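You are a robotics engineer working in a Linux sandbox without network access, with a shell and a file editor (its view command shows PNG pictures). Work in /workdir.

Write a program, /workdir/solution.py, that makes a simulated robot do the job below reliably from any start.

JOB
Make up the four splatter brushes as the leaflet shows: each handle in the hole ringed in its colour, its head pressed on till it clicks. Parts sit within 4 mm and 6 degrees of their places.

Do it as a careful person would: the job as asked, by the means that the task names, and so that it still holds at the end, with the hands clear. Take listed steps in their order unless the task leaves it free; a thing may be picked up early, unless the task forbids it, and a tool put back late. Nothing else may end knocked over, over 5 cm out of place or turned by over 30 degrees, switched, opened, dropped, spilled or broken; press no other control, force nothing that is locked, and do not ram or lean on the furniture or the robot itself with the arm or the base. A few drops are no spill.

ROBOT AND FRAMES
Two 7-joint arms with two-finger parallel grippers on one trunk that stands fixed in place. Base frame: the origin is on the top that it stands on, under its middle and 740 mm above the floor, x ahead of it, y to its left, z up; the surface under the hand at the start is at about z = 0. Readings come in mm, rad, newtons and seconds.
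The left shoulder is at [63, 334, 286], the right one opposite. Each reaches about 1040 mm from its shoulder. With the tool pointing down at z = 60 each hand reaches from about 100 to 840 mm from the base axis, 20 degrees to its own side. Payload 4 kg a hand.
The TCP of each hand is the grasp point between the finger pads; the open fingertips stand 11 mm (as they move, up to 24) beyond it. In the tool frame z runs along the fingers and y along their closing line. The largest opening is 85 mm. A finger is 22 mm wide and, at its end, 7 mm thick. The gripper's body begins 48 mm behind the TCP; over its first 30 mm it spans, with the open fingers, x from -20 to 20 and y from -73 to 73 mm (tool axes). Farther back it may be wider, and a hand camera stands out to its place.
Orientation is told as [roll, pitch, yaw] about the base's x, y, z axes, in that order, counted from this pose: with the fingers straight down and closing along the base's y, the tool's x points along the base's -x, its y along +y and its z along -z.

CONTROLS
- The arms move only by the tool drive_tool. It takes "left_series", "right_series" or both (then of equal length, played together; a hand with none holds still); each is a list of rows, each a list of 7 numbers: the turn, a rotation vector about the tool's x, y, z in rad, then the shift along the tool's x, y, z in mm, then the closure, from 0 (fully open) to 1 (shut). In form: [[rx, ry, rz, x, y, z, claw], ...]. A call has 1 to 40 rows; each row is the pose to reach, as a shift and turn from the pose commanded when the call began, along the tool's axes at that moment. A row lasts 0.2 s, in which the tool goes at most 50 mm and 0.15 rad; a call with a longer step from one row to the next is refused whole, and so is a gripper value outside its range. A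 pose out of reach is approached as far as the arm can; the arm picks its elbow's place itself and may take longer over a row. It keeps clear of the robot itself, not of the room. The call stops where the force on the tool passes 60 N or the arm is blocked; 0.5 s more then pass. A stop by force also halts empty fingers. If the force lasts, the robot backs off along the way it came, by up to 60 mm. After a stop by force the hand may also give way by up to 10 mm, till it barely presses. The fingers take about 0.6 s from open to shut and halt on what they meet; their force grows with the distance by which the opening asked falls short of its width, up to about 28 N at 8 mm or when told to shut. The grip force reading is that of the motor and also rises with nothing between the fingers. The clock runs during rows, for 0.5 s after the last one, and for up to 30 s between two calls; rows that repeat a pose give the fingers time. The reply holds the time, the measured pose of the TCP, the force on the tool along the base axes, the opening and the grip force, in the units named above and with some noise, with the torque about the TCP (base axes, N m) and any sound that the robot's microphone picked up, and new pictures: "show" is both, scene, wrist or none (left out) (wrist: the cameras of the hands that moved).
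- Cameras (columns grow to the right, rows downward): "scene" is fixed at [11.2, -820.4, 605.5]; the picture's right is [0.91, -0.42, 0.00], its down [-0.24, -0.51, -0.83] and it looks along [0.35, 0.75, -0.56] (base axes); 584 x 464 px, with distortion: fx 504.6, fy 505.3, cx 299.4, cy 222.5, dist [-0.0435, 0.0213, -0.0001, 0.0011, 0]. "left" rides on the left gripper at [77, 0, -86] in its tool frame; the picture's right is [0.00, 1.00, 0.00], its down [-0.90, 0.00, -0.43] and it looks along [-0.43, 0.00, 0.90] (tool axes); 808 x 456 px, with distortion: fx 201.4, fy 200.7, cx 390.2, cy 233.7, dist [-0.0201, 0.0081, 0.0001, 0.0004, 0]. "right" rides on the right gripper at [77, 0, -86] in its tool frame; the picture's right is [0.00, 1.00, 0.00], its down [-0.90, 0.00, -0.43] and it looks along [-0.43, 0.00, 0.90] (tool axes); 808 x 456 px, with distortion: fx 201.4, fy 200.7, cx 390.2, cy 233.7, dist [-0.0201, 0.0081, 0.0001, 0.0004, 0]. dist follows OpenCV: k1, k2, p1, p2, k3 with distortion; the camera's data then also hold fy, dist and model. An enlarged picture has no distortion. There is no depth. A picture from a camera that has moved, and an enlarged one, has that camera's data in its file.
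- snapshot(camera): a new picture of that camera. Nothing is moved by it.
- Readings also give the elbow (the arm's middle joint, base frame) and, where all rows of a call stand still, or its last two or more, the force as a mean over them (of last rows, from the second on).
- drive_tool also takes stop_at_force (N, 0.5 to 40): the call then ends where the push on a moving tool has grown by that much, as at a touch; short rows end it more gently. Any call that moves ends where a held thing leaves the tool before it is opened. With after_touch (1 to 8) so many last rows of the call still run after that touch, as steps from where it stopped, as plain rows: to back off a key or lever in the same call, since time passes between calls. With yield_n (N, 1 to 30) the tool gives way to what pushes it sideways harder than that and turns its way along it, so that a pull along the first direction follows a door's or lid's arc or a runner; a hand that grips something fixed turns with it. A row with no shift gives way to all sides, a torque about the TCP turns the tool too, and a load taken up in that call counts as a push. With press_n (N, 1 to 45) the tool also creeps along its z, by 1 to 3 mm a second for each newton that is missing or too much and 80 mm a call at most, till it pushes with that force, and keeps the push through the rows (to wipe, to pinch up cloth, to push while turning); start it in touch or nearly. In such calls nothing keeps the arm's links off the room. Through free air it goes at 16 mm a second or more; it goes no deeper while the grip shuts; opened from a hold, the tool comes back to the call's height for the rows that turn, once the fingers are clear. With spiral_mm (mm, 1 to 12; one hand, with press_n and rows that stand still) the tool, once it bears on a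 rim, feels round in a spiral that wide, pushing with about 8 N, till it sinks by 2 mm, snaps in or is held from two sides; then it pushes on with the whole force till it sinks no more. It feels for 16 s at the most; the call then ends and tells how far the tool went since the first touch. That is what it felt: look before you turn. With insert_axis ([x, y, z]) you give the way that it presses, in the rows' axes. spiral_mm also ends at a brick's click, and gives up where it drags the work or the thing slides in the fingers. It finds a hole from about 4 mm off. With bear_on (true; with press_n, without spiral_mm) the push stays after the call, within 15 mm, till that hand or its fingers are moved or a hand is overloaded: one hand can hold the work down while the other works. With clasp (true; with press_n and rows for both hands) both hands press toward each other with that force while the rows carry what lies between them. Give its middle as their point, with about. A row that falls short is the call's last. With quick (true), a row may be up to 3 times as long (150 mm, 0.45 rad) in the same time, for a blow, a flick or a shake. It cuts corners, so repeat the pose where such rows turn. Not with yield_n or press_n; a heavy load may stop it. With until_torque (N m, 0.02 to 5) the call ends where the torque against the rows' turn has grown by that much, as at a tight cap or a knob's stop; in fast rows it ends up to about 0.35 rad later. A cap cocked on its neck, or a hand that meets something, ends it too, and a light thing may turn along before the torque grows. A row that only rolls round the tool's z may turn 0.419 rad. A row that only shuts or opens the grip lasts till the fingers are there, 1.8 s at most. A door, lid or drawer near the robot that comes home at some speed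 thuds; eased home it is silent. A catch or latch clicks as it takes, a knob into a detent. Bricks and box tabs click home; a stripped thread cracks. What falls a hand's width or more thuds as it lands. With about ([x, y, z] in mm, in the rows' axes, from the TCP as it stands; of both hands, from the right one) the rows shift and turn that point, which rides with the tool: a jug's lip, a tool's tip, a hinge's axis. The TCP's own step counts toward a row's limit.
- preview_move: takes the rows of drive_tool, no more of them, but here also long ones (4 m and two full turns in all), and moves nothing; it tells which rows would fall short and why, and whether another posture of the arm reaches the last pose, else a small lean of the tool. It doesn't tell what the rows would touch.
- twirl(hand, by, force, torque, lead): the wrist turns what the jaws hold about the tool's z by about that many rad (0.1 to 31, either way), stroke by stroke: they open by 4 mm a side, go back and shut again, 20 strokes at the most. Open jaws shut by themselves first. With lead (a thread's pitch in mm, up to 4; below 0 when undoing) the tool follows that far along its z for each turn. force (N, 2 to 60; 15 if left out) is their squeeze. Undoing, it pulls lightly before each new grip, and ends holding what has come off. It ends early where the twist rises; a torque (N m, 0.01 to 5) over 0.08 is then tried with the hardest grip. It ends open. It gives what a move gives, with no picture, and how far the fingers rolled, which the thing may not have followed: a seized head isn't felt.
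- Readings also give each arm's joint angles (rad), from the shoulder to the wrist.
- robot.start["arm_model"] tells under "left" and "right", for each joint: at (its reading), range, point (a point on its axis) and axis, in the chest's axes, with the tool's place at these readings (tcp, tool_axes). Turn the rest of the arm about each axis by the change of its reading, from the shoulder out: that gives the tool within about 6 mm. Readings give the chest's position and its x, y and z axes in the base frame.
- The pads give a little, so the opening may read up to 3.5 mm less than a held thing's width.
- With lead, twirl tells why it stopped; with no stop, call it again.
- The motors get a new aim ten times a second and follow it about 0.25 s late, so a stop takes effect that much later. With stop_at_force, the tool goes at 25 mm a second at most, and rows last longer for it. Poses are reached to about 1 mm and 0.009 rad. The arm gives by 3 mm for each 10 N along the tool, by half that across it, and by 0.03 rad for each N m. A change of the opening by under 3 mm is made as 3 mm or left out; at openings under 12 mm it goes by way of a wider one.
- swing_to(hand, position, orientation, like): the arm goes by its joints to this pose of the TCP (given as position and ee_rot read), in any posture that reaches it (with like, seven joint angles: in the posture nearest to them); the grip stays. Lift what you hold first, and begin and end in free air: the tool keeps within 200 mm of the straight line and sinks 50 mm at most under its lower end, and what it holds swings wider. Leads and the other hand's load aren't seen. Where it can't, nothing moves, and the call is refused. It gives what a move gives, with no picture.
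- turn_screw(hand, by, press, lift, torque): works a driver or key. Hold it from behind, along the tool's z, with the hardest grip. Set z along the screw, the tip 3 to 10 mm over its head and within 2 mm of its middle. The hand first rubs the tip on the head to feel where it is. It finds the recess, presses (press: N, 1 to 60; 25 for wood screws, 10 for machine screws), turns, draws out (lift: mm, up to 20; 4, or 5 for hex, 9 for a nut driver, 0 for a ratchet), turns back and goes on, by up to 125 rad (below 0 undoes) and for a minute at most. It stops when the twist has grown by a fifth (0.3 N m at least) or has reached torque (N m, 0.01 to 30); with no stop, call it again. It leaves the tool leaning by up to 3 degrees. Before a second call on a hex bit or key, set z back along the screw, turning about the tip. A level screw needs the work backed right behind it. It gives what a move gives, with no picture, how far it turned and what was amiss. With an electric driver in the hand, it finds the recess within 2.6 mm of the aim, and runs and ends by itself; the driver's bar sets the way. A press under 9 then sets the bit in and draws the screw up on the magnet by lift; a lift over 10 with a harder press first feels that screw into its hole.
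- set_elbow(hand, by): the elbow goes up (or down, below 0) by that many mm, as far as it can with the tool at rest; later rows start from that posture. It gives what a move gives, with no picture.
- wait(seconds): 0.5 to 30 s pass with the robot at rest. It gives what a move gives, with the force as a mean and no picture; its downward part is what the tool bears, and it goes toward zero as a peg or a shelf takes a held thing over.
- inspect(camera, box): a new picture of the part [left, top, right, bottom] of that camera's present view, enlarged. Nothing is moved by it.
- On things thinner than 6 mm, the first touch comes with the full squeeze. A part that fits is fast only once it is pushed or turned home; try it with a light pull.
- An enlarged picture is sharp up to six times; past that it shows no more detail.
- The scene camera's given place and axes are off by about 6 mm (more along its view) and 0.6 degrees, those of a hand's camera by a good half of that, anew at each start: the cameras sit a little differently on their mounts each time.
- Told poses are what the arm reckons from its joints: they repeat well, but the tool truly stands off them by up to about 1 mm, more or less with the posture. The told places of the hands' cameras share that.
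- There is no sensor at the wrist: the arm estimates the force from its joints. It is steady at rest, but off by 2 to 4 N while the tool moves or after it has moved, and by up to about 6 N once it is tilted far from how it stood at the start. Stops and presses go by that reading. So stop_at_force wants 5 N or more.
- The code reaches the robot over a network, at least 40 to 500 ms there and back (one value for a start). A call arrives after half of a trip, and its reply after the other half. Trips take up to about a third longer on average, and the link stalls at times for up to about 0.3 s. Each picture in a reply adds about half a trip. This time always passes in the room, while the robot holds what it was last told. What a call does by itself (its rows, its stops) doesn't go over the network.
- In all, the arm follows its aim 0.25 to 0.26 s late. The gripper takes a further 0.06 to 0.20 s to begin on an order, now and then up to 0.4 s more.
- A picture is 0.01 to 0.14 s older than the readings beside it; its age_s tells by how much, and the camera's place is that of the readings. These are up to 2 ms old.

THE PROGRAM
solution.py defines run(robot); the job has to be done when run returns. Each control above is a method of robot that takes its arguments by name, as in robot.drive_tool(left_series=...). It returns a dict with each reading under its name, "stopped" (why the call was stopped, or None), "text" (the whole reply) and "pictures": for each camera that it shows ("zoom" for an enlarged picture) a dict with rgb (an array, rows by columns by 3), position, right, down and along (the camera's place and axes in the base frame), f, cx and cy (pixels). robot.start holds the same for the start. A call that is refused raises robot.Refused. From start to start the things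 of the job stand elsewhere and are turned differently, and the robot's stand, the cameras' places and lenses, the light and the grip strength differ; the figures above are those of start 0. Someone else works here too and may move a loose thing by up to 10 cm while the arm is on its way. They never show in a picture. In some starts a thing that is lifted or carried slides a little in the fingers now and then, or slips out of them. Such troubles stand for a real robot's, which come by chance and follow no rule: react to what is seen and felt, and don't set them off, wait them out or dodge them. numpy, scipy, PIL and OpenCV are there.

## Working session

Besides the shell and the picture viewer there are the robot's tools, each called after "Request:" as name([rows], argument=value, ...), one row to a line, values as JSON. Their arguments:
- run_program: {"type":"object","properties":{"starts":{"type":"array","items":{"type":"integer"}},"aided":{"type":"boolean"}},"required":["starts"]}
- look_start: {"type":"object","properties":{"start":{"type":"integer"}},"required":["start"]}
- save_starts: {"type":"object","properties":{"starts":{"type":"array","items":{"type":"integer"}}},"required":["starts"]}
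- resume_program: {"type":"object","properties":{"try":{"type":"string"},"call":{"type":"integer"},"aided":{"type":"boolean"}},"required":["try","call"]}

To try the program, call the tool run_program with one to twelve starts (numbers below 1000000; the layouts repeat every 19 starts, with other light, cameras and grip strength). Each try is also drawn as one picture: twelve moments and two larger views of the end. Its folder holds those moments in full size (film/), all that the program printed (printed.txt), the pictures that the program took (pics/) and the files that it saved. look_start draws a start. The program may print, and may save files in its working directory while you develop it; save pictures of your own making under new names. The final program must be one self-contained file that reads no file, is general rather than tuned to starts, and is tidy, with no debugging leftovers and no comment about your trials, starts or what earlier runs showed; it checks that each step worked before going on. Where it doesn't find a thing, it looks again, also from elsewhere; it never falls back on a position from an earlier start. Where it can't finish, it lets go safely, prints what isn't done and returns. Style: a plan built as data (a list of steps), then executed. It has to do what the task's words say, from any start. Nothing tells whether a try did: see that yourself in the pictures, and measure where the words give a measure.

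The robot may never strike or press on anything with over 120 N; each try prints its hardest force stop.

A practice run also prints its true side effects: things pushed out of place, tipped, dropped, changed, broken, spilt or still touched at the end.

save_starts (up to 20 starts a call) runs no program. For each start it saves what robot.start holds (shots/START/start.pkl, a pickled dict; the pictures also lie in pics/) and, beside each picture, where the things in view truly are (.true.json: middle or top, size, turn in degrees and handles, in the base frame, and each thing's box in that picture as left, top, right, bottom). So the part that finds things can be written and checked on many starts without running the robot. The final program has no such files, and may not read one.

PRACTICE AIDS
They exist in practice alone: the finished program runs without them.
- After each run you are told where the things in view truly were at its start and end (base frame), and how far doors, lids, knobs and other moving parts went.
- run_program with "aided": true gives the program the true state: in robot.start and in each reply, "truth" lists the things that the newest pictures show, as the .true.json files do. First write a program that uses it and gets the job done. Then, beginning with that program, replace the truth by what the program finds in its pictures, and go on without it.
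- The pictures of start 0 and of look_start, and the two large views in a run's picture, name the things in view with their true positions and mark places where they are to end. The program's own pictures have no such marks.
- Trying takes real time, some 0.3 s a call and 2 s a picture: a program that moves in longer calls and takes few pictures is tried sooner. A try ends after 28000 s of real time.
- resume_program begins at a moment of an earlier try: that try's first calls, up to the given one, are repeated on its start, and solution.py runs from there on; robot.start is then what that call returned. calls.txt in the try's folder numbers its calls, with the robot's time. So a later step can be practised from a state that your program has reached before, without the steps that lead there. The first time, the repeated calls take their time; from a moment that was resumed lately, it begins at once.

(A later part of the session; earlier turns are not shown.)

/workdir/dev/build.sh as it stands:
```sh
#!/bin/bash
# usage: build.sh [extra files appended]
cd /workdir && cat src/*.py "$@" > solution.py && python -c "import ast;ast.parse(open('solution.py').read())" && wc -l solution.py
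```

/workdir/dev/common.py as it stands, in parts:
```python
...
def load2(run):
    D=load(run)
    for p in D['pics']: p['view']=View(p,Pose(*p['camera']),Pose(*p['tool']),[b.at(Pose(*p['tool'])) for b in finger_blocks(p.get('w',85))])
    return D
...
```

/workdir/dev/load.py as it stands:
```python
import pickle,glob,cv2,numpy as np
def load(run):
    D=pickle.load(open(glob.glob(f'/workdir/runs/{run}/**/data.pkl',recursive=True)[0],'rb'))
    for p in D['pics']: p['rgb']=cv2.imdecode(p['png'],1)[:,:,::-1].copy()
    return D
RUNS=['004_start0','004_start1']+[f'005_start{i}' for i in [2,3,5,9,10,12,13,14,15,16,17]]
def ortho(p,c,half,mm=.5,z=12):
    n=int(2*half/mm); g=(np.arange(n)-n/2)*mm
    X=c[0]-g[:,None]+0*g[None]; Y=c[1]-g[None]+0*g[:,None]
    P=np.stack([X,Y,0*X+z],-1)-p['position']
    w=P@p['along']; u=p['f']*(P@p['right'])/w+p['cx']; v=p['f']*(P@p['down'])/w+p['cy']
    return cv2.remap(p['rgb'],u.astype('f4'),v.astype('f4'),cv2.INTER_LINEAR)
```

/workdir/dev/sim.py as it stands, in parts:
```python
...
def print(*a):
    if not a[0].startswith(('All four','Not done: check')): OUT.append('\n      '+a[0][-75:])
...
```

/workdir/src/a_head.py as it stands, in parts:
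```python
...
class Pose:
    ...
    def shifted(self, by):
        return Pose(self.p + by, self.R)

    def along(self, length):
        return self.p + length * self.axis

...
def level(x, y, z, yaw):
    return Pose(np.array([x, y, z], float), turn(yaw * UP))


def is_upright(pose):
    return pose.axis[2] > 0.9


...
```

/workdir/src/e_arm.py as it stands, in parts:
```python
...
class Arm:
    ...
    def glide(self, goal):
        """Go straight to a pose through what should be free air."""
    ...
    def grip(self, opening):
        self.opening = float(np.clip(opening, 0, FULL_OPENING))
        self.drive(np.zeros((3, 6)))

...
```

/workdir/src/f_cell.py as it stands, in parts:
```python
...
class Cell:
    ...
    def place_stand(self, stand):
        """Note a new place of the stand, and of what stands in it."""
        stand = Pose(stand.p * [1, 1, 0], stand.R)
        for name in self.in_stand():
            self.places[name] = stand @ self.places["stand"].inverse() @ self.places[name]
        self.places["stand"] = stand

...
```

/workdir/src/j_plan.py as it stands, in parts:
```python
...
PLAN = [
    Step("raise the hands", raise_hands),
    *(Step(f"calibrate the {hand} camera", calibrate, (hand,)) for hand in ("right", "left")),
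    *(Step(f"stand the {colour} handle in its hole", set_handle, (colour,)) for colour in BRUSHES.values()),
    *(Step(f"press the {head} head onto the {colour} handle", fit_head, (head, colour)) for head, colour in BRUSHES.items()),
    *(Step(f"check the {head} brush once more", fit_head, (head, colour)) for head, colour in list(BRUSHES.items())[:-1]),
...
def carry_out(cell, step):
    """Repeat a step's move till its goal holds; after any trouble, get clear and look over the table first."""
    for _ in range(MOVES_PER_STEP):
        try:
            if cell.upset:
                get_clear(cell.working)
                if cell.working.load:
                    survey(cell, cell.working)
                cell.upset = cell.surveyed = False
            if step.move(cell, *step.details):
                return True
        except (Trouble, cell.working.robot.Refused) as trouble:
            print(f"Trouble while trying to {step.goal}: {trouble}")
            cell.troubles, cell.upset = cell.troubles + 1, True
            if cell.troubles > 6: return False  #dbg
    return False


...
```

```bash
cd /workdir && grep -v slide runs/036_start9/log.txt | cut -c1-190 | sed -n '22,75p'; python - <<'EOF'
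import pickle,glob,numpy as np
P=pickle.load(open(glob.glob('/workdir/runs/036_start9/**/data.pkl',recursive=True)[0],'rb'))['pics']
for k in range(42,58): print(k,P[k]['n'],P[k]['hand'],np.round(P[k]['tool'][0]),P[k]['truth']['stencil']['centre'],P[k]['truth']['stencil']['yaw'])
EOF
```

```text
[140 p38 414s] examine yellow [0.5 1.  1. ] at [283.  291.2  24.1] tilt 89.2 yaw -12.4 err [-1.   0.2 -0.9] true tilt 90 yaw 167.0
[144 p39 433s] pregrasp yellow [ 0.48  1.    1.7  45.    0.93 -0.06 -0.18] at [283.8 291.2  24.1] tilt 89.2 yaw -12.6 err [-0.2  0.2 -0.9] true tilt 90 yaw 167.0
[147 p39 439s] shut yellow [13.9  0.8  1.9 -0.3] at [283.8 291.2  24.1] tilt 89.2 yaw -12.6 err [-0.2  0.2 -0.9] true tilt 90 yaw 167.0
[152 p40 453s] gauge yellow [ 0.68  0.02  0.19  0.72 -0.3 ] at [189.2 -76.8 131.1] tilt 0.2 yaw -109.1 err [-1.8  0.2 -0.9] true tilt 1 yaw 151.0
[154 p40 459s] insert yellow [-0.42 -0.3   5.2   3.6 ] at [188.7 -77.1  73.2] tilt 0.2 yaw -109.2 err [-1.3  0.9  0.2] true tilt 0 yaw 151.0
[166 p43 491s] upright yellow 0.29 at [189.6 -76.8  73.2] tilt 0.5 yaw -109.1 err [-0.4  0.2 -0.8] true tilt 0 yaw 150.0
[176 p45 522s] follow stand [0.47 0.47 1.31] at [247.8 -10.5  -0. ] tilt 0.0 yaw -130.9 err [-0.2 -0.5] true tilt 0 yaw -131.0
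[183 p48 546s] spot flat [ 0.33 -0.2  -0.09 -0.22] at [ 383.7 -171.6    7.2] tilt 98.0 yaw 46.9 err [-0.3  0.4  0.2] true tilt 99 yaw 46.0
[189 p51 570s] spot fan [-0.05  0.22  0.29  0.14] at [ 257.1 -177.2   15.8] tilt 96.6 yaw 18.0 err [-0.9  0.8  0.8] true tilt 96 yaw 21.0
[196 p54 597s] spot round [-0.05  0.11  0.2   0.38] at [ 191.9 -245.1   12. ] tilt 84.7 yaw 101.2 err [-0.1 -0.1  0. ] true tilt 84 yaw 100.0
[203 p57 622s] spot fan [-0.04  0.14  0.15  0.  ] at [ 227.9 -206.    13.9] tilt 105.1 yaw -56.7 err [-30.1 -28.   -1.1] true tilt 96 yaw 21.0
[209 p60 647s] spot flat [ 0.31 -0.2  -0.13 -0.28] at [ 383.6 -171.5    7.5] tilt 98.5 yaw 46.8 err [-0.4  0.5  0.5] true tilt 99 yaw 46.0
[212 p61 659s] pregrasp flat [  0.53  -1.     8.2  110.    -0.32   0.16   0.39] at [ 383.6 -172.1    7.5] tilt 98.5 yaw 46.8 err [-0.4 -0.1  0.5] true tilt 99 yaw 46.0
[215 p61 665s] shut flat [17.2 -0.5 -1.7 -0.3] at [ 383.6 -172.1    7.5] tilt 98.5 yaw 46.8 err [-0.4 -0.1  0.5] true tilt 99 yaw 46.0
[220 p62 687s] gauge flat [ 0.5  -0.34  0.14  0.39  0.67] at [357.8 -61.7  58.7] tilt 89.3 yaw -64.6 err [-0.2  1.3  0.7] true tilt 90 yaw -64.0
[222 p62 694s] down flat [-0.37 -0.1  -1.1   0.8 ] at [357.8 -62.7   9.1] tilt 89.7 yaw -64.9 err [-0.2  1.3  0.1] true tilt 90 yaw -64.0
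[233 p65 721s] spot flat [0.29 0.14 0.15 0.01] at [358.8 -68.    7.7] tilt 98.1 yaw -68.8 err [-0.2  1.   0.7] true tilt 99 yaw -67.0
[241 p66 754s] pregrasp flat [ 0.39  1.    3.13 65.    0.1  -0.02  1.28] at [357.7 -68.4   7.5] tilt 98.1 yaw -69.0 err [-1.3  0.6  0.5] true tilt 99 yaw -67.0
[243 p66 759s] shut flat [17.2  0.2  0.8  0.3] at [357.7 -68.4   7.5] tilt 98.1 yaw -69.0 err [-0.3 -0.4  0.5] true tilt 98 yaw -69.0
[250 p67 777s] gauge flat [ 0.29  0.35 -0.1  -0.03  0.44] at [502.2 262.2  78.3] tilt 0.6 yaw -0.3 err [-0.8  0.2  1.3] true tilt 1 yaw -9.0
[252 p67 784s] down flat [1.34 1.2  0.9  4.2 ] at [502.4 262.5  29.1] tilt 0.1 yaw -0.2 err [-0.6  0.5  1.1] true tilt 1 yaw -9.0
[265 p70 815s] upright flat 0.31 at [503.  262.1  27.4] tilt 0.1 yaw -4.4 err [-0.   0.1 -0.6] true tilt 0 yaw -9.0
[268 p71 826s] pregrasp flat [ 0.3   1.    2.5   0.   -0.16  0.22  0.03] at [502.8 262.3  27.4] tilt 0.1 yaw -4.4 err [-0.2  0.3 -0.6] true tilt 0 yaw -9.0
[270 p71 831s] shut flat [ 4.8 -2.5  1.1  2.1] at [502.8 262.3  27.4] tilt 0.1 yaw -4.4 err [-0.2 -0.7 -0.6] true tilt 0 yaw -3.0
[275 p72 844s] gauge flat [ 0.38  0.38  0.14 -0.48  0.46] at [307.3  58.3 175.2] tilt 0.4 yaw -131.4 err [-0.7  0.3  0.2] true tilt 0 yaw -131.0
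[275 p72 844s] spigot red [ 0.29  0.19 -0.16  0.03] at [306.9  57.8  73.1] tilt 0.6 yaw -41.3 err [-1.1 -0.2 -0.9] true tilt 0 yaw -138.0
[277 p72 850s] mount flat [5.33 0.3  2.3  2.4 ] at [307.7  57.9 147.9] tilt 0.1 yaw -131.3 err [-0.3 -0.1 -0.1] true tilt 1 yaw -131.0
[281 p72 856s] press flat [ 1.   4.   4.8 -0.6  1.   8.5] at [308.4  57.3 143. ] tilt 0.2 yaw -131.4 err [-0.6  0.3 -0. ] true tilt 1 yaw -131.0
[297 p75 896s] upright flat 0.25 at [307.8  58.6 142.4] tilt 0.1 yaw -126.2 err [ 0.8  0.6 -0.6] true tilt 1 yaw -131.0
[302 p77 909s] follow stand [0.37 0.38 3.65] at [246.5  -6.    0. ] tilt 0.0 yaw -131.4 err [-1.5  4. ] true tilt 0 yaw -131.0
[309 p80 934s] spot stencil [0.37 0.27 0.13] at [ 118.  -162.1    8.7] tilt 88.5 yaw -89.4 err [ 0.  -0.1 -0.3] true tilt 89 yaw 93.0
[315 p83 957s] spot stencil [0.42 0.31 0.17] at [ 118.3 -161.7    9.4] tilt 89.0 yaw -89.5 err [0.3 0.3 0.4] true tilt 89 yaw 93.0
[325 p84 988s] pregrasp stencil [ 0.35  1.    5.4  60.    0.29 -0.1   0.79] at [ 117.5 -162.     9.3] tilt 89.0 yaw -89.4 err [-0.5 -0.   0.3] true tilt 89 yaw 93.0
[327 p84 993s] shut stencil [16.3 -0.6  3.1  3.5] at [ 117.5 -162.     9.3] tilt 89.0 yaw -89.4 err [-0.5 -0.   0.3] true tilt 89 yaw 93.0
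[334 p85 1012s] gauge stencil [ 0.36 -2.12  0.19  2.51 -0.01] at [502.1 260.7  73.3] tilt 0.1 yaw -0.3 err [ 0.1 -1.3 -2.7] true tilt 0 yaw -113.0
[336 p85 1020s] down stencil [-2.36  0.2   2.6   4.4 ] at [502.8 261.7  23.4] tilt 0.2 yaw -0.8 err [-0.2 -1.3 -2.6] true tilt 0 yaw -113.0
[349 p88 1051s] upright stencil 0.27 at [502.8 262.2  26.2] tilt 0.3 yaw -0.8 err [-0.2 -0.8  0.2] true tilt 0 yaw -114.0
[354 p89 1071s] pregrasp stencil [ 0.36  1.    2.5   0.   -0.32  0.79  0.05] at [502.5 263.   26.3] tilt 0.3 yaw -0.8 err [-0.5 -0.   0.3] true tilt 0 yaw -114.0
[356 p89 1077s] shut stencil [17.2  0.8  1.6  1.7] at [502.5 263.   26.3] tilt 0.3 yaw -0.8 err [-0.5 -0.   0.3] true tilt 0 yaw -114.0
[362 p90 1101s] gauge stencil [0.32 0.18 0.12 0.46 0.15] at [267.8  12.3 172.2] tilt 0.2 yaw -131.3 err [-0.2  0.3 -0.8] true tilt 0 yaw 116.0
[362 p90 1101s] spigot blue [ 0.3  -0.03 -0.01  0.01] at [268.4  12.7  73.1] tilt 0.8 yaw 116.0 err [ 0.4  0.7 -0.9] true tilt 0 yaw 21.0
[364 p90 1106s] mount stencil [4.9 1.4 2.1 1.4] at [268.   11.5 145.4] tilt 0.2 yaw -131.2 err [-0.   0.5 -0.6] true tilt 0 yaw 116.0
[368 p90 1113s] press stencil [ 1.   4.  17.2  0.2  1.2 11.1] at [268.2  11.5 140.5] tilt 0.2 yaw -131.2 err [ 0.2  0.5 -0.5] true tilt 0 yaw 116.0
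[386 p93 1159s] upright stencil 0.24 at [267.4  13.1 139.2] tilt 0.5 yaw -131.2 err [-0.6  0.1 -1.8] true tilt 0 yaw 116.0
[393 p96 1180s] spot fan [0.3  0.14] at [ 257.1 -177.5   15.1] tilt 96.9 yaw 18.7 err [0.1 0.5 0.1] true tilt 96 yaw 21.0
[397 p97 1192s] pregrasp fan [ 0.38 -1.    1.26 40.    0.36  0.07  0.12] at [ 257.9 -177.4   15.2] tilt 96.9 yaw 19.5 err [0.9 0.6 0.2] true tilt 96 yaw 21.0
[399 p97 1197s] shut fan [17.2 -0.6 -1.6 -0.8] at [ 257.9 -177.4   15.2] tilt 96.9 yaw 19.5 err [-0.1  0.6 -0.8] true tilt 95 yaw 20.0
[404 p98 1215s] gauge fan [ 0.48 -0.22  0.27  0.18 -1.39] at [ 465.5 -368.3   78. ] tilt 1.3 yaw 179.9 err [-0.5 -0.3 -0. ] true tilt 2 yaw 167.0
[406 p98 1222s] down fan [ 0.28  0.2  -1.2  -1.  ] at [ 465.9 -367.8   27.9] tilt 0.1 yaw 180.0 err [-0.1  0.2 -0.1] true tilt 1 yaw 167.0
[420 p101 1256s] upright fan 0.25 at [ 465.6 -367.2   27.5] tilt 0.5 yaw 171.0 err [-0.4 -0.2 -0.5] true tilt 0 yaw 167.0
[424 p102 1269s] pregrasp fan [ 0.3  -1.    0.    0.   -0.16  0.17  0.02] at [ 465.7 -367.3   27.5] tilt 0.5 yaw 170.9 err [-0.3 -0.3 -0.5] true tilt 0 yaw 167.0
[426 p102 1274s] shut fan [ 4.   0.  -0.9  0.9] at [ 465.7 -367.3   27.5] tilt 0.5 yaw 170.9 err [-0.3  0.7 -0.5] true tilt 0 yaw 171.0
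[431 p103 1285s] gauge fan [ 0.42 -0.02 -0.23 -0.   -0.35] at [229.1 -31.9 175.3] tilt 0.4 yaw -131.2 err [ 0.1  0.1 -0.7] true tilt 1 yaw -131.0
[431 p103 1285s] spigot black [0.33 0.87 0.18 0.02] at [229.6 -31.7  74. ] tilt 0.9 yaw 138.8 err [ 0.6  1.3 -0. ] true tilt 0 yaw 44.0
42 164 left [189. -77. 182.] [187.0, -181.0, 14.0] 149.0
43 166 left [189. -77. 182.] [187.0, -181.0, 14.0] 149.0
44 173 right [ 350. -230.  400.] [187.0, -181.0, 14.0] 149.0
45 176 right [350. 231. 400.] [187.0, -181.0, 14.0] 149.0
46 179 right [ 376. -167.   98.] [187.0, -181.0, 14.0] 149.0
47 181 right [ 376. -167.   98.] [187.0, -181.0, 14.0] 149.0
48 183 right [ 376. -167.   98.] [187.0, -181.0, 14.0] 149.0
49 185 right [ 272. -154.   94.] [187.0, -181.0, 14.0] 149.0
50 187 right [ 272. -154.   94.] [187.0, -181.0, 14.0] 149.0
51 189 right [ 272. -154.   94.] [187.0, -181.0, 14.0] 149.0
52 191 right [ 211. -226.   85.] [118.0, -162.0, 9.0] 93.0
53 194 right [ 210. -225.   85.] [118.0, -162.0, 9.0] 93.0
54 196 right [ 211. -225.   85.] [118.0, -162.0, 9.0] 93.0
55 198 right [ 219. -155.  142.] [118.0, -162.0, 9.0] 93.0
56 201 right [ 220. -156.  142.] [118.0, -162.0, 9.0] 93.0
57 203 right [ 220. -155.  142.] [118.0, -162.0, 9.0] 93.0
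```

```bash
cd /workdir && cat > dev/faults.py <<'EOF'

FAULT = {"n": 0}
_carry = carry
def carry(cell, arm, targets, **options):
    key = ("drop", arm.load)
    if arm.load in ("red", "black") and key not in FAULT:
        FAULT[key] = 1
        if arm.load == "red":
            arm.glide(arm.pose.shifted(np.array([0, -110.0, 0])))
        else:
            arm.glide(arm.pose.shifted(np.array([-10, -15.0, -30])))
        arm.grip(30); arm.grip(0)
        print("Trouble FAULT dropped", arm.load)
    return _carry(cell, arm, targets, **options)
_locate = locate
def locate(cell, arm, name, seat):
    pose = _locate(cell, arm, name, seat)
    if name in ("blue", "stencil") and ("stand", name) not in FAULT and (name == "blue" or is_upright(pose)):
        FAULT["stand", name] = 1
        cell.place_stand(cell.places["stand"] @ level(-15, 55, 0, 0.25))
        print("Trouble FAULT stand belief moved")
    return pose
PLAN[:] = PLAN[:9]
EOF
sed -i 's/if cell.troubles > 6: return False/if cell.troubles > 12: return False/' src/j_plan.py; bash dev/build.sh dev/trace.py dev/faults.py
```

```text
1837 solution.py
```

Request:
run_program(starts=[76,80,91], aided=true)

```text
start 76: the program ran to its end; ended at 2619 s after 797 calls; force stops 0; side effects: none; picture: runs/038_start76/film.png
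truly, at the start (base frame, mm): brush stand middle [359.0, -95.0, 26.0], turned 77.0 degrees; red brush handle middle [415.0, 154.0, 25.0], turned 158.0 degrees; blue brush handle middle [318.0, 192.0, 25.0], turned 158.0 degrees; black brush handle middle [463.0, 135.0, 25.0], turned 158.0 degrees; yellow brush handle middle [366.0, 173.0, 25.0], turned 158.0 degrees; flat brush head middle [316.0, -303.0, 7.0], turned -123.0 degrees; stencil brush head middle [388.0, -374.0, 17.0], turned 150.0 degrees; fan brush head middle [497.0, -368.0, 13.0], turned 83.0 degrees; round brush head middle [316.0, -464.0, 7.0], turned 138.0 degrees; brush head board middle [405.0, -382.0, 9.0], turned -64.0 degrees; brush leaflet middle [652.0, -36.0, 133.0], turned -93.0 degrees; handle board middle [390.0, 163.0, 13.0], turned -112.0 degrees
truly, at the end (base frame, mm): brush stand middle [359.0, -95.0, 26.0], turned 77.0 degrees; red brush handle middle [339.0, -183.0, 74.0], turned 44.0 degrees; blue brush handle middle [353.0, -125.0, 74.0], turned -160.0 degrees; black brush handle middle [550.0, 85.0, 7.0], turned 177.0 degrees; yellow brush handle middle [366.0, 173.0, 25.0], turned 158.0 degrees; flat brush head middle [316.0, -303.0, 7.0], turned -123.0 degrees; stencil brush head middle [388.0, -374.0, 17.0], turned 150.0 degrees; fan brush head middle [497.0, -368.0, 13.0], turned 83.0 degrees; round brush head middle [316.0, -464.0, 7.0], turned 138.0 degrees
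[58] Trouble FAULT dropped red
[58] Trouble while trying to stand the red handle in its hole: the red handle slipped out of the fingers
[129] Trouble while trying to stand the red handle in its hole: the red handle is nowhere to be seen
[198] Trouble FAULT stand belief moved
[209] Trouble while trying to stand the blue handle in its hole: the stand is no longer where it was
[267] Trouble FAULT dropped black
[267] Trouble while trying to stand the black handle in its hole: the black handle slipped out of the fingers
[335] Trouble while trying to stand the black handle in its hole: the black handle is nowhere to be seen
[405] Trouble while trying to stand the black handle in its hole: the black handle is nowhere to be seen
[462] Trouble while trying to stand the black handle in its hole: the black handle cannot be gripped where it is
[530] Trouble while trying to stand the black handle in its hole: the black handle is nowhere to be seen
[602] Trouble while trying to stand the black handle in its hole: the black handle is nowhere to be seen
[674] Trouble while trying to stand the black handle in its hole: the black handle is nowhere to be seen
[694] Trouble while trying to stand the black handle in its hole: the black handle cannot be gripped where it is
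[759] Trouble while trying to stand the black handle in its hole: the black handle is nowhere to be seen
[790] Trouble while trying to stand the black handle in its hole: the black handle cannot be gripped where it is
[797] Not done: stand the black handle in its hole
[797] Not done: stand the yellow handle in its hole
[797] Not done: press the flat head onto the red handle
[797] Not done: press the stencil head onto the blue handle
[797] END 797 calls 250 pics 2619.0 s; cpu 317

start 80: the program ran to its end; ended at 1557 s after 564 calls; force stops 0; side effects: none; picture: runs/038_start80/film.png
truly, at the start (base frame, mm): brush stand middle [387.0, 33.0, 26.0], turned 39.0 degrees; red brush handle middle [385.0, 299.0, 25.0], turned 168.0 degrees; blue brush handle middle [284.0, 321.0, 25.0], turned 168.0 degrees; black brush handle middle [436.0, 287.0, 25.0], turned 168.0 degrees; yellow brush handle middle [334.0, 310.0, 25.0], turned 168.0 degrees; flat brush head middle [311.0, -186.0, 15.0], turned 10.0 degrees; stencil brush head middle [427.0, -162.0, 14.0], turned 73.0 degrees; fan brush head middle [440.0, -311.0, 15.0], turned -139.0 degrees; round brush head middle [383.0, -204.0, 15.0], turned 113.0 degrees; handle board middle [359.0, 304.0, 13.0], turned -102.0 degrees; brush head board middle [377.0, -243.0, 9.0], turned -101.0 degrees; brush leaflet middle [640.0, 27.0, 133.0], turned -89.0 degrees
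truly, at the end (base frame, mm): brush stand middle [387.0, 33.0, 26.0], turned 39.0 degrees; red brush handle middle [318.0, -23.0, 74.0], turned -130.0 degrees; blue brush handle middle [364.0, 14.0, 74.0], turned -150.0 degrees; black brush handle middle [411.0, 52.0, 74.0], turned 73.0 degrees; yellow brush handle middle [457.0, 90.0, 74.0], turned -104.0 degrees; flat brush head middle [317.0, -23.0, 143.0], turned -141.0 degrees; stencil brush head middle [364.0, 13.0, 141.0], turned 106.0 degrees; fan brush head middle [440.0, -311.0, 15.0], turned -139.0 degrees; round brush head middle [384.0, -204.0, 15.0], turned 113.0 degrees; pink silk middle [113.0, 759.0, 17.0], its own corners [[138.0, 821.0, 0.0], [152.0, 691.0, 0.0], [43.0, 659.0, 0.0], [46.0, 872.0, 2.0]], 43% lying open
[62] Trouble FAULT dropped red
[62] Trouble while trying to stand the red handle in its hole: the red handle slipped out of the fingers
[114] Trouble FAULT stand belief moved
[125] Trouble while trying to stand the blue handle in its hole: the stand is no longer where it was
[182] Trouble FAULT dropped black
[182] Trouble while trying to stand the black handle in its hole: the black handle slipped out of the fingers
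[327]    STOPPED 327 drive_tool stopped in row 4 (right hand): the held thing left the tool; the commanded pose is now the measured one
[327] Trouble while trying to press the flat head onto the red handle: the right hand was stopped: stopped in row 4 (right hand): the held thing left the tool; the commanded pose is now the measured one
[359]    STOPPED 359 drive_tool stopped in row 7 (right hand): the held thing left the tool; the commanded pose is now the measured one
[359] Trouble while trying to press the flat head onto the red handle: the right hand was stopped: stopped in row 7 (right hand): the held thing left the tool; the commanded pose is now the measured one
[467] Trouble FAULT stand belief moved
[479] Trouble while trying to press the stencil head onto the blue handle: the blue handle is no longer where it was
[564] All four brushes are made up.
[564] END 564 calls 152 pics 1557.0 s; cpu 149

start 91: the program ran to its end; ended at 1508 s after 541 calls; force stops 0; side effects: none; picture: runs/038_start91/film.png
truly, at the start (base frame, mm): brush stand middle [292.0, 42.0, 26.0], turned -146.0 degrees; red brush handle middle [411.0, 301.0, 25.0], turned 173.0 degrees; blue brush handle middle [307.0, 314.0, 25.0], turned 173.0 degrees; black brush handle middle [462.0, 294.0, 25.0], turned 173.0 degrees; yellow brush handle middle [359.0, 307.0, 25.0], turned 173.0 degrees; flat brush head middle [471.0, -172.0, 7.0], turned 58.0 degrees; stencil brush head middle [381.0, -278.0, 17.0], turned -38.0 degrees; fan brush head middle [280.0, -296.0, 11.0], turned -128.0 degrees; round brush head middle [322.0, -265.0, 15.0], turned -109.0 degrees; brush leaflet middle [618.0, -52.0, 133.0], turned -87.0 degrees; handle board middle [384.0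, 304.0, 13.0], turned -97.0 degrees; brush head board middle [381.0, -299.0, 9.0], turned -80.0 degrees
truly, at the end (base frame, mm): brush stand middle [292.0, 42.0, 26.0], turned -146.0 degrees; red brush handle middle [366.0, 92.0, 74.0], turned -157.0 degrees; blue brush handle middle [316.0, 59.0, 74.0], turned 25.0 degrees; black brush handle middle [266.0, 25.0, 74.0], turned -45.0 degrees; yellow brush handle middle [217.0, -9.0, 74.0], turned 69.0 degrees; flat brush head middle [366.0, 92.0, 143.0], turned -146.0 degrees; stencil brush head middle [316.0, 59.0, 141.0], turned -11.0 degrees; fan brush head middle [280.0, -296.0, 11.0], turned -129.0 degrees; round brush head middle [322.0, -265.0, 15.0], turned -109.0 degrees
[62] Trouble FAULT dropped red
[62] Trouble while trying to stand the red handle in its hole: the red handle slipped out of the fingers
[112] Trouble FAULT stand belief moved
[123] Trouble while trying to stand the blue handle in its hole: the stand is no longer where it was
[180] Trouble FAULT dropped black
[180] Trouble while trying to stand the black handle in its hole: the black handle slipped out of the fingers
[417] Trouble FAULT stand belief moved
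[427] Trouble while trying to press the stencil head onto the blue handle: the blue handle is no longer where it was
[434]    STOPPED 434 swing_to stopped (right hand): the held thing left the tool; the commanded pose is now the measured one
[434] Trouble while trying to press the stencil head onto the blue handle: the swing was stopped: stopped (right hand): the held thing left the tool; the commanded pose is now the measured one
[541] All four brushes are made up.
[541] END 541 calls 144 pics 1507.8 s; cpu 128
```

```bash
cd /workdir && grep -v slide runs/038_start76/log.txt | cut -c1-200 | sed -n '4,75p'; cd dev; cat > t32.py <<'EOF'
from common import *
D=load2('038_start76'); P=D['pics']
for n in D['notes']:
    if n['tag']=='sighted' and n['name'] in('red','black') and n['pic']<130: print(n['pic'],n['name'],round(n['values'],2),np.round(Pose(*n['pose']).along(53)),P[n['pic']]['truth'][n['name']]['centre'])
EOF
python t32.py
```

```text
[49 p18 152s] examine red [0.53 1.   1.  ] at [414.9 154.3  24.4] tilt 89.8 yaw -21.6 err [-0.1  0.3 -0.6] true tilt 90 yaw 158.0
[52 p19 159s] pregrasp red [ 0.6   1.    1.8  60.    0.1  -0.24 -0.02] at [415.1 154.2  24.1] tilt 89.8 yaw -21.5 err [ 0.1  0.2 -0.9] true tilt 90 yaw 158.0
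[54 p19 164s] shut red [13.9  0.3 -0.3  1.2] at [415.1 154.2  24.1] tilt 89.8 yaw -21.5 err [ 0.1  0.2 -0.9] true tilt 90 yaw 158.0
Trouble FAULT dropped red
Trouble while trying to stand the red handle in its hole: the red handle slipped out of the fingers
[71 p22 211s] follow stand [0.37 0.37 0.44] at [359.7 -95.4   0.1] tilt 0.0 yaw 77.0 err [ 0.7 -0.4] true tilt 0 yaw 77.0
[77 p25 237s] examine red [0.3 1.  0. ] at [408.1  51.1  34.7] tilt 57.9 yaw -27.2 err [ 5.1  8.1 -6.3] true tilt 58 yaw -48.0
[85 p28 264s] follow stand [0.35 0.35 1.4 ] at [359.3 -96.3   0. ] tilt 0.0 yaw 76.7 err [ 0.3 -1.3] true tilt 0 yaw 77.0
[92 p31 292s] examine red [0.16 1.   1.  ] at [403.7  47.9  61.7] tilt 99.5 yaw -24.5 err [ 0.7  4.9 20.7] true tilt 58 yaw -48.0
[103 p33 327s] follow stand [0.33 0.34 3.02] at [357.7 -94.   -0. ] tilt 0.0 yaw 77.6 err [-1.3  1. ] true tilt 0 yaw 77.0
[115 p36 365s] examine red [0.17 1.   0.  ] at [407.5  55.9  44.7] tilt 78.0 yaw -23.4 err [ 4.5 12.9  3.7] true tilt 58 yaw -48.0
[123 p39 401s] follow stand [0.41 0.41 0.88] at [359.7 -95.8  -0. ] tilt 0.0 yaw 77.0 err [ 0.7 -0.8] true tilt 0 yaw 77.0
[129 p42 427s] examine red [0.15 1.   1.  ] at [401.2  49.5  61. ] tilt 97.3 yaw -19.7 err [-1.8  6.5 20. ] true tilt 58 yaw -48.0
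Trouble while trying to stand the red handle in its hole: the red handle is nowhere to be seen
[140 p45 460s] follow stand [0.37 0.37 1.31] at [359.5 -96.2   0. ] tilt 0.0 yaw 76.9 err [ 0.5 -1.2] true tilt 0 yaw 77.0
[147 p48 488s] examine red [0.16 1.   1.  ] at [406.   51.   54.7] tilt 79.6 yaw -26.5 err [ 3.   8.  13.7] true tilt 58 yaw -48.0
[153 p50 511s] follow stand [0.39 0.4  0.76] at [359.3 -95.7  -0.1] tilt 0.0 yaw 76.9 err [ 0.3 -0.7] true tilt 0 yaw 77.0
[160 p53 539s] examine red [0.49 1.   1.  ] at [403.6  43.2  40.4] tilt 57.5 yaw -29.4 err [ 0.6  0.2 -0.6] true tilt 58 yaw -48.0
[163 p54 546s] pregrasp red [ 0.53  1.    0.25 45.    0.5  -0.28  0.46] at [403.7  42.5  40.4] tilt 57.5 yaw -29.6 err [ 0.7 -0.5 -0.6] true tilt 58 yaw -48.0
[165 p54 550s] shut red [13.9 -0.5  0.4  1.8] at [403.7  42.5  40.4] tilt 57.5 yaw -29.6 err [ 0.7 -1.5 -0.6] true tilt 58 yaw -49.0
[170 p55 568s] gauge red [ 0.84  0.13  0.1   0.73 -0.27] at [ 339.4 -182.5  131.3] tilt 0.3 yaw 76.8 err [ 1.4  0.5 -0.7] true tilt 0 yaw 44.0
[172 p55 574s] insert red [-0.43  1.   -0.4   7.9 ] at [ 340.3 -182.4   73.1] tilt 0.1 yaw 76.9 err [ 2.3 -0.4  0.1] true tilt 0 yaw 44.0
[187 p58 616s] upright red 0.3 at [ 338.2 -182.8   72.7] tilt 0.5 yaw 76.9 err [-0.8  0.2 -1.3] true tilt 0 yaw 44.0
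[198 p61 657s] examine blue [0.46 1.   1.  ] at [318.5 192.5  24.8] tilt 89.9 yaw -21.7 err [ 0.5  0.5 -0.2] true tilt 90 yaw 158.0
Trouble FAULT stand belief moved
[202 p62 666s] pregrasp blue [ 0.56  1.    2.25 52.    0.2  -0.09 -0.15] at [318.9 192.5  24.7] tilt 89.9 yaw -21.5 err [ 0.9  0.5 -0.3] true tilt 90 yaw 158.0
[204 p62 671s] shut blue [13.6  0.4 -0.2  2.2] at [318.9 192.5  24.7] tilt 89.9 yaw -21.5 err [ 0.9 -0.5 -1.3] true tilt 90 yaw 158.0
[209 p63 684s] gauge blue [ 0.75 -0.94  0.22  1.33 -1.26] at [ 303.5 -127.7  131.6] tilt 1.4 yaw 46.2 err [ 1.5 -0.7 -0.4] true tilt 0 yaw -55.0
Trouble while trying to stand the blue handle in its hole: the stand is no longer where it was
[215 p65 701s] follow stand [ 0.07  0.4  78.65] at [359.1 -96.   -0.2] tilt 0.0 yaw 77.0 err [ 0.1 -1. ] true tilt 0 yaw 77.0
[226 p69 735s] gauge blue [ 0.83  0.11 -0.05 -0.13  0.11] at [ 352.1 -124.8  131.6] tilt 0.2 yaw -58.3 err [ 0.1 -1.8 -0.4] true tilt 1 yaw -160.0
[228 p69 741s] insert blue [-0.66  0.6   0.3   4.4 ] at [ 352.4 -125.8   73.2] tilt 0.5 yaw -58.3 err [-0.6 -1.8  0.2] true tilt 1 yaw -160.0
[239 p71 768s] follow stand [0.42 0.42 1.01] at [359.7 -95.9   0. ] tilt 0.0 yaw 76.9 err [ 0.7 -0.9] true tilt 0 yaw 77.0
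[248 p74 799s] upright blue 0.24 at [ 352.2 -124.6   73.2] tilt 0.2 yaw -58.3 err [-0.8  0.4 -0.8] true tilt 0 yaw -160.0
[258 p77 832s] examine black [0.47 1.   1.  ] at [463.4 135.   24.2] tilt 89.4 yaw -21.6 err [ 0.4 -0.  -0.8] true tilt 90 yaw 158.0
[261 p78 840s] pregrasp black [ 0.39  1.    0.4  45.    0.26 -0.17 -0.21] at [463.9 135.   24.1] tilt 89.4 yaw -21.4 err [ 0.9  0.  -0.9] true tilt 90 yaw 158.0
[263 p78 845s] shut black [13.9 -1.3 -1.4 -0.3] at [463.9 135.   24.1] tilt 89.4 yaw -21.4 err [ 0.9  0.  -0.9] true tilt 90 yaw 158.0
Trouble FAULT dropped black
Trouble while trying to stand the black handle in its hole: the black handle slipped out of the fingers
[279 p81 887s] follow stand [0.43 0.43 1.22] at [359.9 -96.1   0. ] tilt 0.0 yaw 77.0 err [ 0.9 -1.1] true tilt 0 yaw 77.0
[286 p84 912s] examine black [0.21 1.   0.  ] at [340.3 -22.7   6.7] tilt 89.3 yaw -13.1 err [-209.7 -107.7   -0.3] true tilt 90 yaw 177.0
[295 p87 949s] follow stand [0.42 0.42 1.2 ] at [359.6 -96.1  -0.1] tilt 0.0 yaw 77.0 err [ 0.6 -1.1] true tilt 0 yaw 77.0
[302 p90 975s] examine black [0.21 1.   0.  ] at [338.1 -24.9  11.5] tilt 89.0 yaw -13.3 err [-211.9 -109.9    4.5] true tilt 90 yaw 177.0
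[312 p92 1016s] follow stand [0.35 0.35 2.63] at [357.8 -94.1  -0. ] tilt 0.0 yaw 77.6 err [-1.2  0.9] true tilt 0 yaw 77.0
[319 p95 1042s] examine black [0.28 1.   0.  ] at [ 313.  -132.3    8.2] tilt 89.9 yaw 167.7 err [-237.  -217.3    1.2] true tilt 90 yaw 177.0
[328 p98 1082s] follow stand [0.44 0.44 0.85] at [359.7 -95.7  -0. ] tilt 0.0 yaw 77.0 err [ 0.7 -0.7] true tilt 0 yaw 77.0
[335 p101 1107s] examine black [0.21 1.   0.  ] at [340.8 -14.2  11.2] tilt 90.4 yaw 167.0 err [-209.2  -99.2    4.2] true tilt 90 yaw 177.0
Trouble while trying to stand the black handle in its hole: the black handle is nowhere to be seen
[347 p104 1151s] follow stand [0.39 0.39 1.5 ] at [359.6 -96.4   0.1] tilt 0.0 yaw 76.9 err [ 0.6 -1.4] true tilt 0 yaw 77.0
[354 p107 1176s] examine black [0.2 1.  0. ] at [340.3 -14.5  11.7] tilt 90.3 yaw 167.0 err [-209.7  -99.5    4.7] true tilt 90 yaw 177.0
[360 p109 1191s] follow stand [0.41 0.41 1.07] at [359.6 -96.   -0. ] tilt 0.0 yaw 76.9 err [ 0.6 -1. ] true tilt 0 yaw 77.0
[367 p112 1217s] examine black [0.3 0.  0. ] at [322.9 -66.2  21.9] tilt 90.0 yaw -13.0 err [-227.1 -151.2   14.9] true tilt 90 yaw 177.0
[376 p115 1237s] follow stand [0.25 0.25 1.25] at [359.3 -94.9  -0. ] tilt 0.0 yaw 77.6 err [0.3 0.1] true tilt 0 yaw 77.0
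[390 p118 1276s] examine black [0.21 1.   0.  ] at [340.2 -14.2  11.7] tilt 90.3 yaw 167.0 err [-209.8  -99.2    4.7] true tilt 90 yaw 177.0
[398 p121 1304s] follow stand [0.39 0.39 1.33] at [359.2 -96.2   0. ] tilt 0.0 yaw 77.0 err [ 0.2 -1.2] true tilt 0 yaw 77.0
[405 p124 1329s] examine black [0.2 1.  0. ] at [340.8 -13.8  10.8] tilt 90.6 yaw 166.8 err [-209.2  -98.8    3.8] true tilt 90 yaw 177.0
Trouble while trying to stand the black handle in its hole: the black handle is nowhere to be seen
[414 p126 1346s] follow stand [0.4 0.4 1. ] at [359.8 -95.9  -0. ] tilt 0.0 yaw 76.9 err [ 0.8 -0.9] true tilt 0 yaw 77.0
[421 p129 1371s] examine black [0.17 0.   0.  ] at [306.1 -64.   62.8] tilt 87.2 yaw -14.1 err [-243.9 -149.    55.8] true tilt 90 yaw 177.0
[430 p132 1407s] follow stand [0.44 0.44 1.24] at [360.  -96.1   0. ] tilt 0.0 yaw 77.1 err [ 1.  -1.1] true tilt 0 yaw 77.0
[437 p135 1434s] examine black [0.2 1.  0. ] at [337.8 -25.2  12.2] tilt 89.0 yaw -13.3 err [-212.2 -110.2    5.2] true tilt 90 yaw 177.0
[449 p138 1467s] follow stand [0.32 0.32 3.34] at [357.1 -95.4  -0. ] tilt 0.0 yaw 77.6 err [-1.9 -0.4] true tilt 0 yaw 77.0
[462 p141 1508s] examine black [0.33 1.   1.  ] at [551.3  85.3   5.3] tilt 89.7 yaw -3.1 err [ 1.3  0.3 -1.7] true tilt 90 yaw 177.0
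Trouble while trying to stand the black handle in its hole: the black handle cannot be gripped where it is
[474 p144 1553s] follow stand [0.43 0.43 0.96] at [359.7 -95.8  -0. ] tilt 0.0 yaw 77.1 err [ 0.7 -0.8] true tilt 0 yaw 77.0
[481 p147 1578s] examine black [0.2 1.  0. ] at [337.6 -29.8   9.6] tilt 90.5 yaw 166.9 err [-212.4 -114.8    2.6] true tilt 90 yaw 177.0
[490 p150 1616s] follow stand [0.39 0.39 1.55] at [359.4 -96.4  -0. ] tilt 0.0 yaw 77.1 err [ 0.4 -1.4] true tilt 0 yaw 77.0
[497 p153 1641s] examine black [0.2 1.  0. ] at [340.3 -22.5   4.2] tilt 91.9 yaw -12.4 err [-209.7 -107.5   -2.8] true tilt 90 yaw 177.0
[507 p155 1672s] follow stand [0.34 0.35 2.67] at [357.7 -94.3  -0. ] tilt 0.0 yaw 77.5 err [-1.3  0.7] true tilt 0 yaw 77.0
[514 p158 1698s] examine black [0.31 1.   0.  ] at [ 309.  -151.4    6. ] tilt 89.7 yaw -12.4 err [-241.  -236.4   -1. ] true tilt 90 yaw 177.0
[523 p161 1738s] follow stand [0.43 0.43 0.97] at [359.7 -95.9   0. ] tilt 0.0 yaw 77.0 err [ 0.7 -0.9] true tilt 0 yaw 77.0
[530 p164 1764s] examine black [0.2 1.  0. ] at [330.5 -61.2   9.6] tilt 89.5 yaw -13.1 err [-219.5 -146.2    2.6] true tilt 90 yaw 177.0
15 red 1.01 [404. 161.  59.] [415.0, 154.0, 25.0]
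15 black 1.03 [464. 134.  25.] [463.0, 135.0, 25.0]
22 red 0.67 [410.  47.  25.] [403.0, 43.0, 41.0]
22 black 0.91 [464. 134.  25.] [463.0, 135.0, 25.0]
28 red 0.74 [408.  41.  25.] [403.0, 43.0, 41.0]
28 black 0.93 [464. 134.  25.] [463.0, 135.0, 25.0]
33 red 0.75 [399.  50.  59.] [403.0, 43.0, 41.0]
33 black 0.94 [464. 137.  25.] [463.0, 135.0, 25.0]
39 red 0.67 [410.  50.  25.] [403.0, 43.0, 41.0]
39 black 0.92 [464. 134.  25.] [463.0, 135.0, 25.0]
45 red 0.75 [411.  44.  25.] [403.0, 43.0, 41.0]
45 black 0.94 [464. 134.  25.] [463.0, 135.0, 25.0]
50 red 0.74 [399.  53.  59.] [403.0, 43.0, 41.0]
50 black 1.03 [464. 134.  25.] [463.0, 135.0, 25.0]
68 black 1.03 [461. 134.  25.] [463.0, 135.0, 25.0]
71 black 1.04 [464. 134.  25.] [463.0, 135.0, 25.0]
81 black 0.78 [341. -15.   9.] [550.0, 85.0, 7.0]
87 black 0.8 [341. -15.   9.] [550.0, 85.0, 7.0]
92 black 0.8 [ 306. -163.    9.] [550.0, 85.0, 7.0]
98 black 0.78 [341. -15.   9.] [550.0, 85.0, 7.0]
104 black 0.8 [341. -15.   9.] [550.0, 85.0, 7.0]
109 black 0.81 [341. -15.   9.] [550.0, 85.0, 7.0]
115 black 0.67 [338. -15.  25.] [550.0, 85.0, 7.0]
121 black 0.81 [341. -15.   9.] [550.0, 85.0, 7.0]
126 black 0.8 [341. -15.   9.] [550.0, 85.0, 7.0]
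```

```bash
cd /workdir && ls -la . src dev | head -120 && wc -l src/*
```

```text
.:
total 132
drwxr-xr-x 11 agent agent  4096 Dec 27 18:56 .
drwxr-xr-x 22 root  root   4096 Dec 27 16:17 ..
drwxr-xr-x  2 agent agent  4096 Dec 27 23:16 dev
drwxr-xr-x  2 agent agent  4096 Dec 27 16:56 old
drwxr-xr-x  2 agent agent  4096 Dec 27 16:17 pics
drwxr-xr-x 90 agent agent  4096 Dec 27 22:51 runs
drwxr-xr-x 25 agent agent  4096 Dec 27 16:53 shots
-rw-r--r--  1 agent agent 86880 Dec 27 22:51 solution.py
drwxr-xr-x  2 agent agent  4096 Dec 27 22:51 src
drwxr-xr-x  2 agent agent  4096 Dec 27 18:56 src_v1
drwxr-xr-x  3 agent agent  4096 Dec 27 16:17 start0
drwxr-xr-x  2 agent agent  4096 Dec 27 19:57 view

dev:
total 348
drwxr-xr-x  2 agent agent  4096 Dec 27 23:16 .
drwxr-xr-x 11 agent agent  4096 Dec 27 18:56 ..
-rw-r--r--  1 agent agent  2073 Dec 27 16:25 base.py
-rwxr-xr-x  1 agent agent   185 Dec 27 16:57 build.sh
-rw-r--r--  1 agent agent  1106 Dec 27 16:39 cal.pkl
-rw-r--r--  1 agent agent  6763 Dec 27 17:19 cal0.pk
-rw-r--r--  1 agent agent  6098 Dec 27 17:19 cal1.pk
-rw-r--r--  1 agent agent  2764 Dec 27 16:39 cal1.py
-rw-r--r--  1 agent agent  2765 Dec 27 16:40 cal1t.py
-rw-r--r--  1 agent agent  1395 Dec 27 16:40 cal2.py
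-rw-r--r--  1 agent agent  1421 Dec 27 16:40 cal2t.py
-rw-r--r--  1 agent agent  1106 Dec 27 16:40 calT.pkl
-rw-r--r--  1 agent agent  1349 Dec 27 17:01 collect.py
-rw-r--r--  1 agent agent  1909 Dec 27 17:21 common.py
-rw-r--r--  1 agent agent  1782 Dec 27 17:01 dbg.py
-rw-r--r--  1 agent agent   746 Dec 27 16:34 exp.py
-rw-r--r--  1 agent agent   891 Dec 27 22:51 faults.py
-rw-r--r--  1 agent agent  5144 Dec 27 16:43 fit0.pkl
-rw-r--r--  1 agent agent  4423 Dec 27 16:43 fit1.pkl
-rw-r--r--  1 agent agent  7305 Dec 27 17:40 heads0.pk
-rw-r--r--  1 agent agent  6584 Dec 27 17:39 heads1.pk
-rw-r--r--  1 agent agent  2076 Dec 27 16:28 kin.py
-rw-r--r--  1 agent agent   671 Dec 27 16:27 load.py
-rw-r--r--  1 agent agent  1575 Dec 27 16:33 m1.py
-rw-r--r--  1 agent agent  1373 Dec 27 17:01 mock.py
-rw-r--r--  1 agent agent   720 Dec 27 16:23 mont.py
-rw-r--r--  1 agent agent   678 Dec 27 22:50 moved.py
-rw-r--r--  1 agent agent   890 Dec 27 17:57 ov.py
-rw-r--r--  1 agent agent   602 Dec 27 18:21 ov2.py
-rw-r--r--  1 agent agent   810 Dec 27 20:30 q.py
-rw-r--r--  1 agent agent   567 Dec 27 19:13 res.py
-rw-r--r--  1 agent agent  5074 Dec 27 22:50 sim.py
-rw-r--r--  1 agent agent   296 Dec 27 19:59 simall.sh
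-rw-r--r--  1 agent agent   261 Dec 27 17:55 sub.py
-rw-r--r--  1 agent agent  1022 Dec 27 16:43 t1.py
-rw-r--r--  1 agent agent   960 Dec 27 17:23 t10.py
-rw-r--r--  1 agent agent   317 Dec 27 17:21 t11.py
-rw-r--r--  1 agent agent  1986 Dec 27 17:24 t12.py
-rw-r--r--  1 agent agent  1029 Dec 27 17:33 t13.py
-rw-r--r--  1 agent agent  1126 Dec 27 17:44 t14.py
-rw-r--r--  1 agent agent   944 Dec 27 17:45 t15.py
-rw-r--r--  1 agent agent   587 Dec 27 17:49 t16.py
-rw-r--r--  1 agent agent  1253 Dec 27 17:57 t17.py
-rw-r--r--  1 agent agent   758 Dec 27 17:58 t18.py
-rw-r--r--  1 agent agent   609 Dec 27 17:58 t19.py
-rw-r--r--  1 agent agent   690 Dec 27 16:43 t2.py
-rw-r--r--  1 agent agent   828 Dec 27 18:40 t20.py
-rw-r--r--  1 agent agent   681 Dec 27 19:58 t21.py
-rw-r--r--  1 agent agent  1018 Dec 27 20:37 t22.py
-rw-r--r--  1 agent agent   727 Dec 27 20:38 t23.py
-rw-r--r--  1 agent agent   840 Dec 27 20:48 t24.py
-rw-r--r--  1 agent agent   927 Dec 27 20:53 t25.py
-rw-r--r--  1 agent agent   684 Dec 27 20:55 t26.py
-rw-r--r--  1 agent agent   887 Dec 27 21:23 t27.py
-rw-r--r--  1 agent agent  1046 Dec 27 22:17 t28.py
-rw-r--r--  1 agent agent  1529 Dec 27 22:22 t29.py
-rw-r--r--  1 agent agent  1706 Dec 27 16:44 t3.py
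-rw-r--r--  1 agent agent  1038 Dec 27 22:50 t30.py
-rw-r--r--  1 agent agent   207 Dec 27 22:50 t31.py
-rw-r--r--  1 agent agent   281 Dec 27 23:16 t32.py
-rw-r--r--  1 agent agent   853 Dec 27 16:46 t4.py
-rw-r--r--  1 agent agent   301 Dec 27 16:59 t5.py
-rw-r--r--  1 agent agent   606 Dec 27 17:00 t6.py
-rw-r--r--  1 agent agent  1577 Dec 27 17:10 t7.py
-rw-r--r--  1 agent agent  1280 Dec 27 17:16 t8.py
-rw-r--r--  1 agent agent   750 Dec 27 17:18 t9.py
-rw-r--r--  1 agent agent  1436 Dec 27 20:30 takes.py
-rw-r--r--  1 agent agent  3591 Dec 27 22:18 trace.py
-rw-r--r--  1 agent agent 38783 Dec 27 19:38 worlds.pk
-rw-r--r--  1 agent agent   850 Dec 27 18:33 x1.py
-rw-r--r--  1 agent agent   972 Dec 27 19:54 x2.py

src:
total 112
drwxr-xr-x  2 agent agent  4096 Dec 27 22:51 .
drwxr-xr-x 11 agent agent  4096 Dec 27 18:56 ..
-rw-r--r--  1 agent agent  3833 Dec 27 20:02 a_head.py
-rw-r--r--  1 agent agent  5982 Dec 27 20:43 b_shapes.py
-rw-r--r--  1 agent agent  9663 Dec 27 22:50 c_fit.py
-rw-r--r--  1 agent agent  8262 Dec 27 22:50 d_survey.py
-rw-r--r--  1 agent agent 14052 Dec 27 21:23 e_arm.py
-rw-r--r--  1 agent agent  6297 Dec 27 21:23 f_cell.py
-rw-r--r--  1 agent agent  4122 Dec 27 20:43 g_holds.py
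-rw-r--r--  1 agent agent 10724 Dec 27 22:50 h_look.py
-rw-r--r--  1 agent agent 15261 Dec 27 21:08 i_work.py
-rw-r--r--  1 agent agent  4202 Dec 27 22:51 j_plan.py
  141 src/a_head.py
  126 src/b_shapes.py
  188 src/c_fit.py
  160 src/d_survey.py
  267 src/e_arm.py
  138 src/f_cell.py
   73 src/g_holds.py
  215 src/h_look.py
  327 src/i_work.py
  116 src/j_plan.py
 1751 total
```

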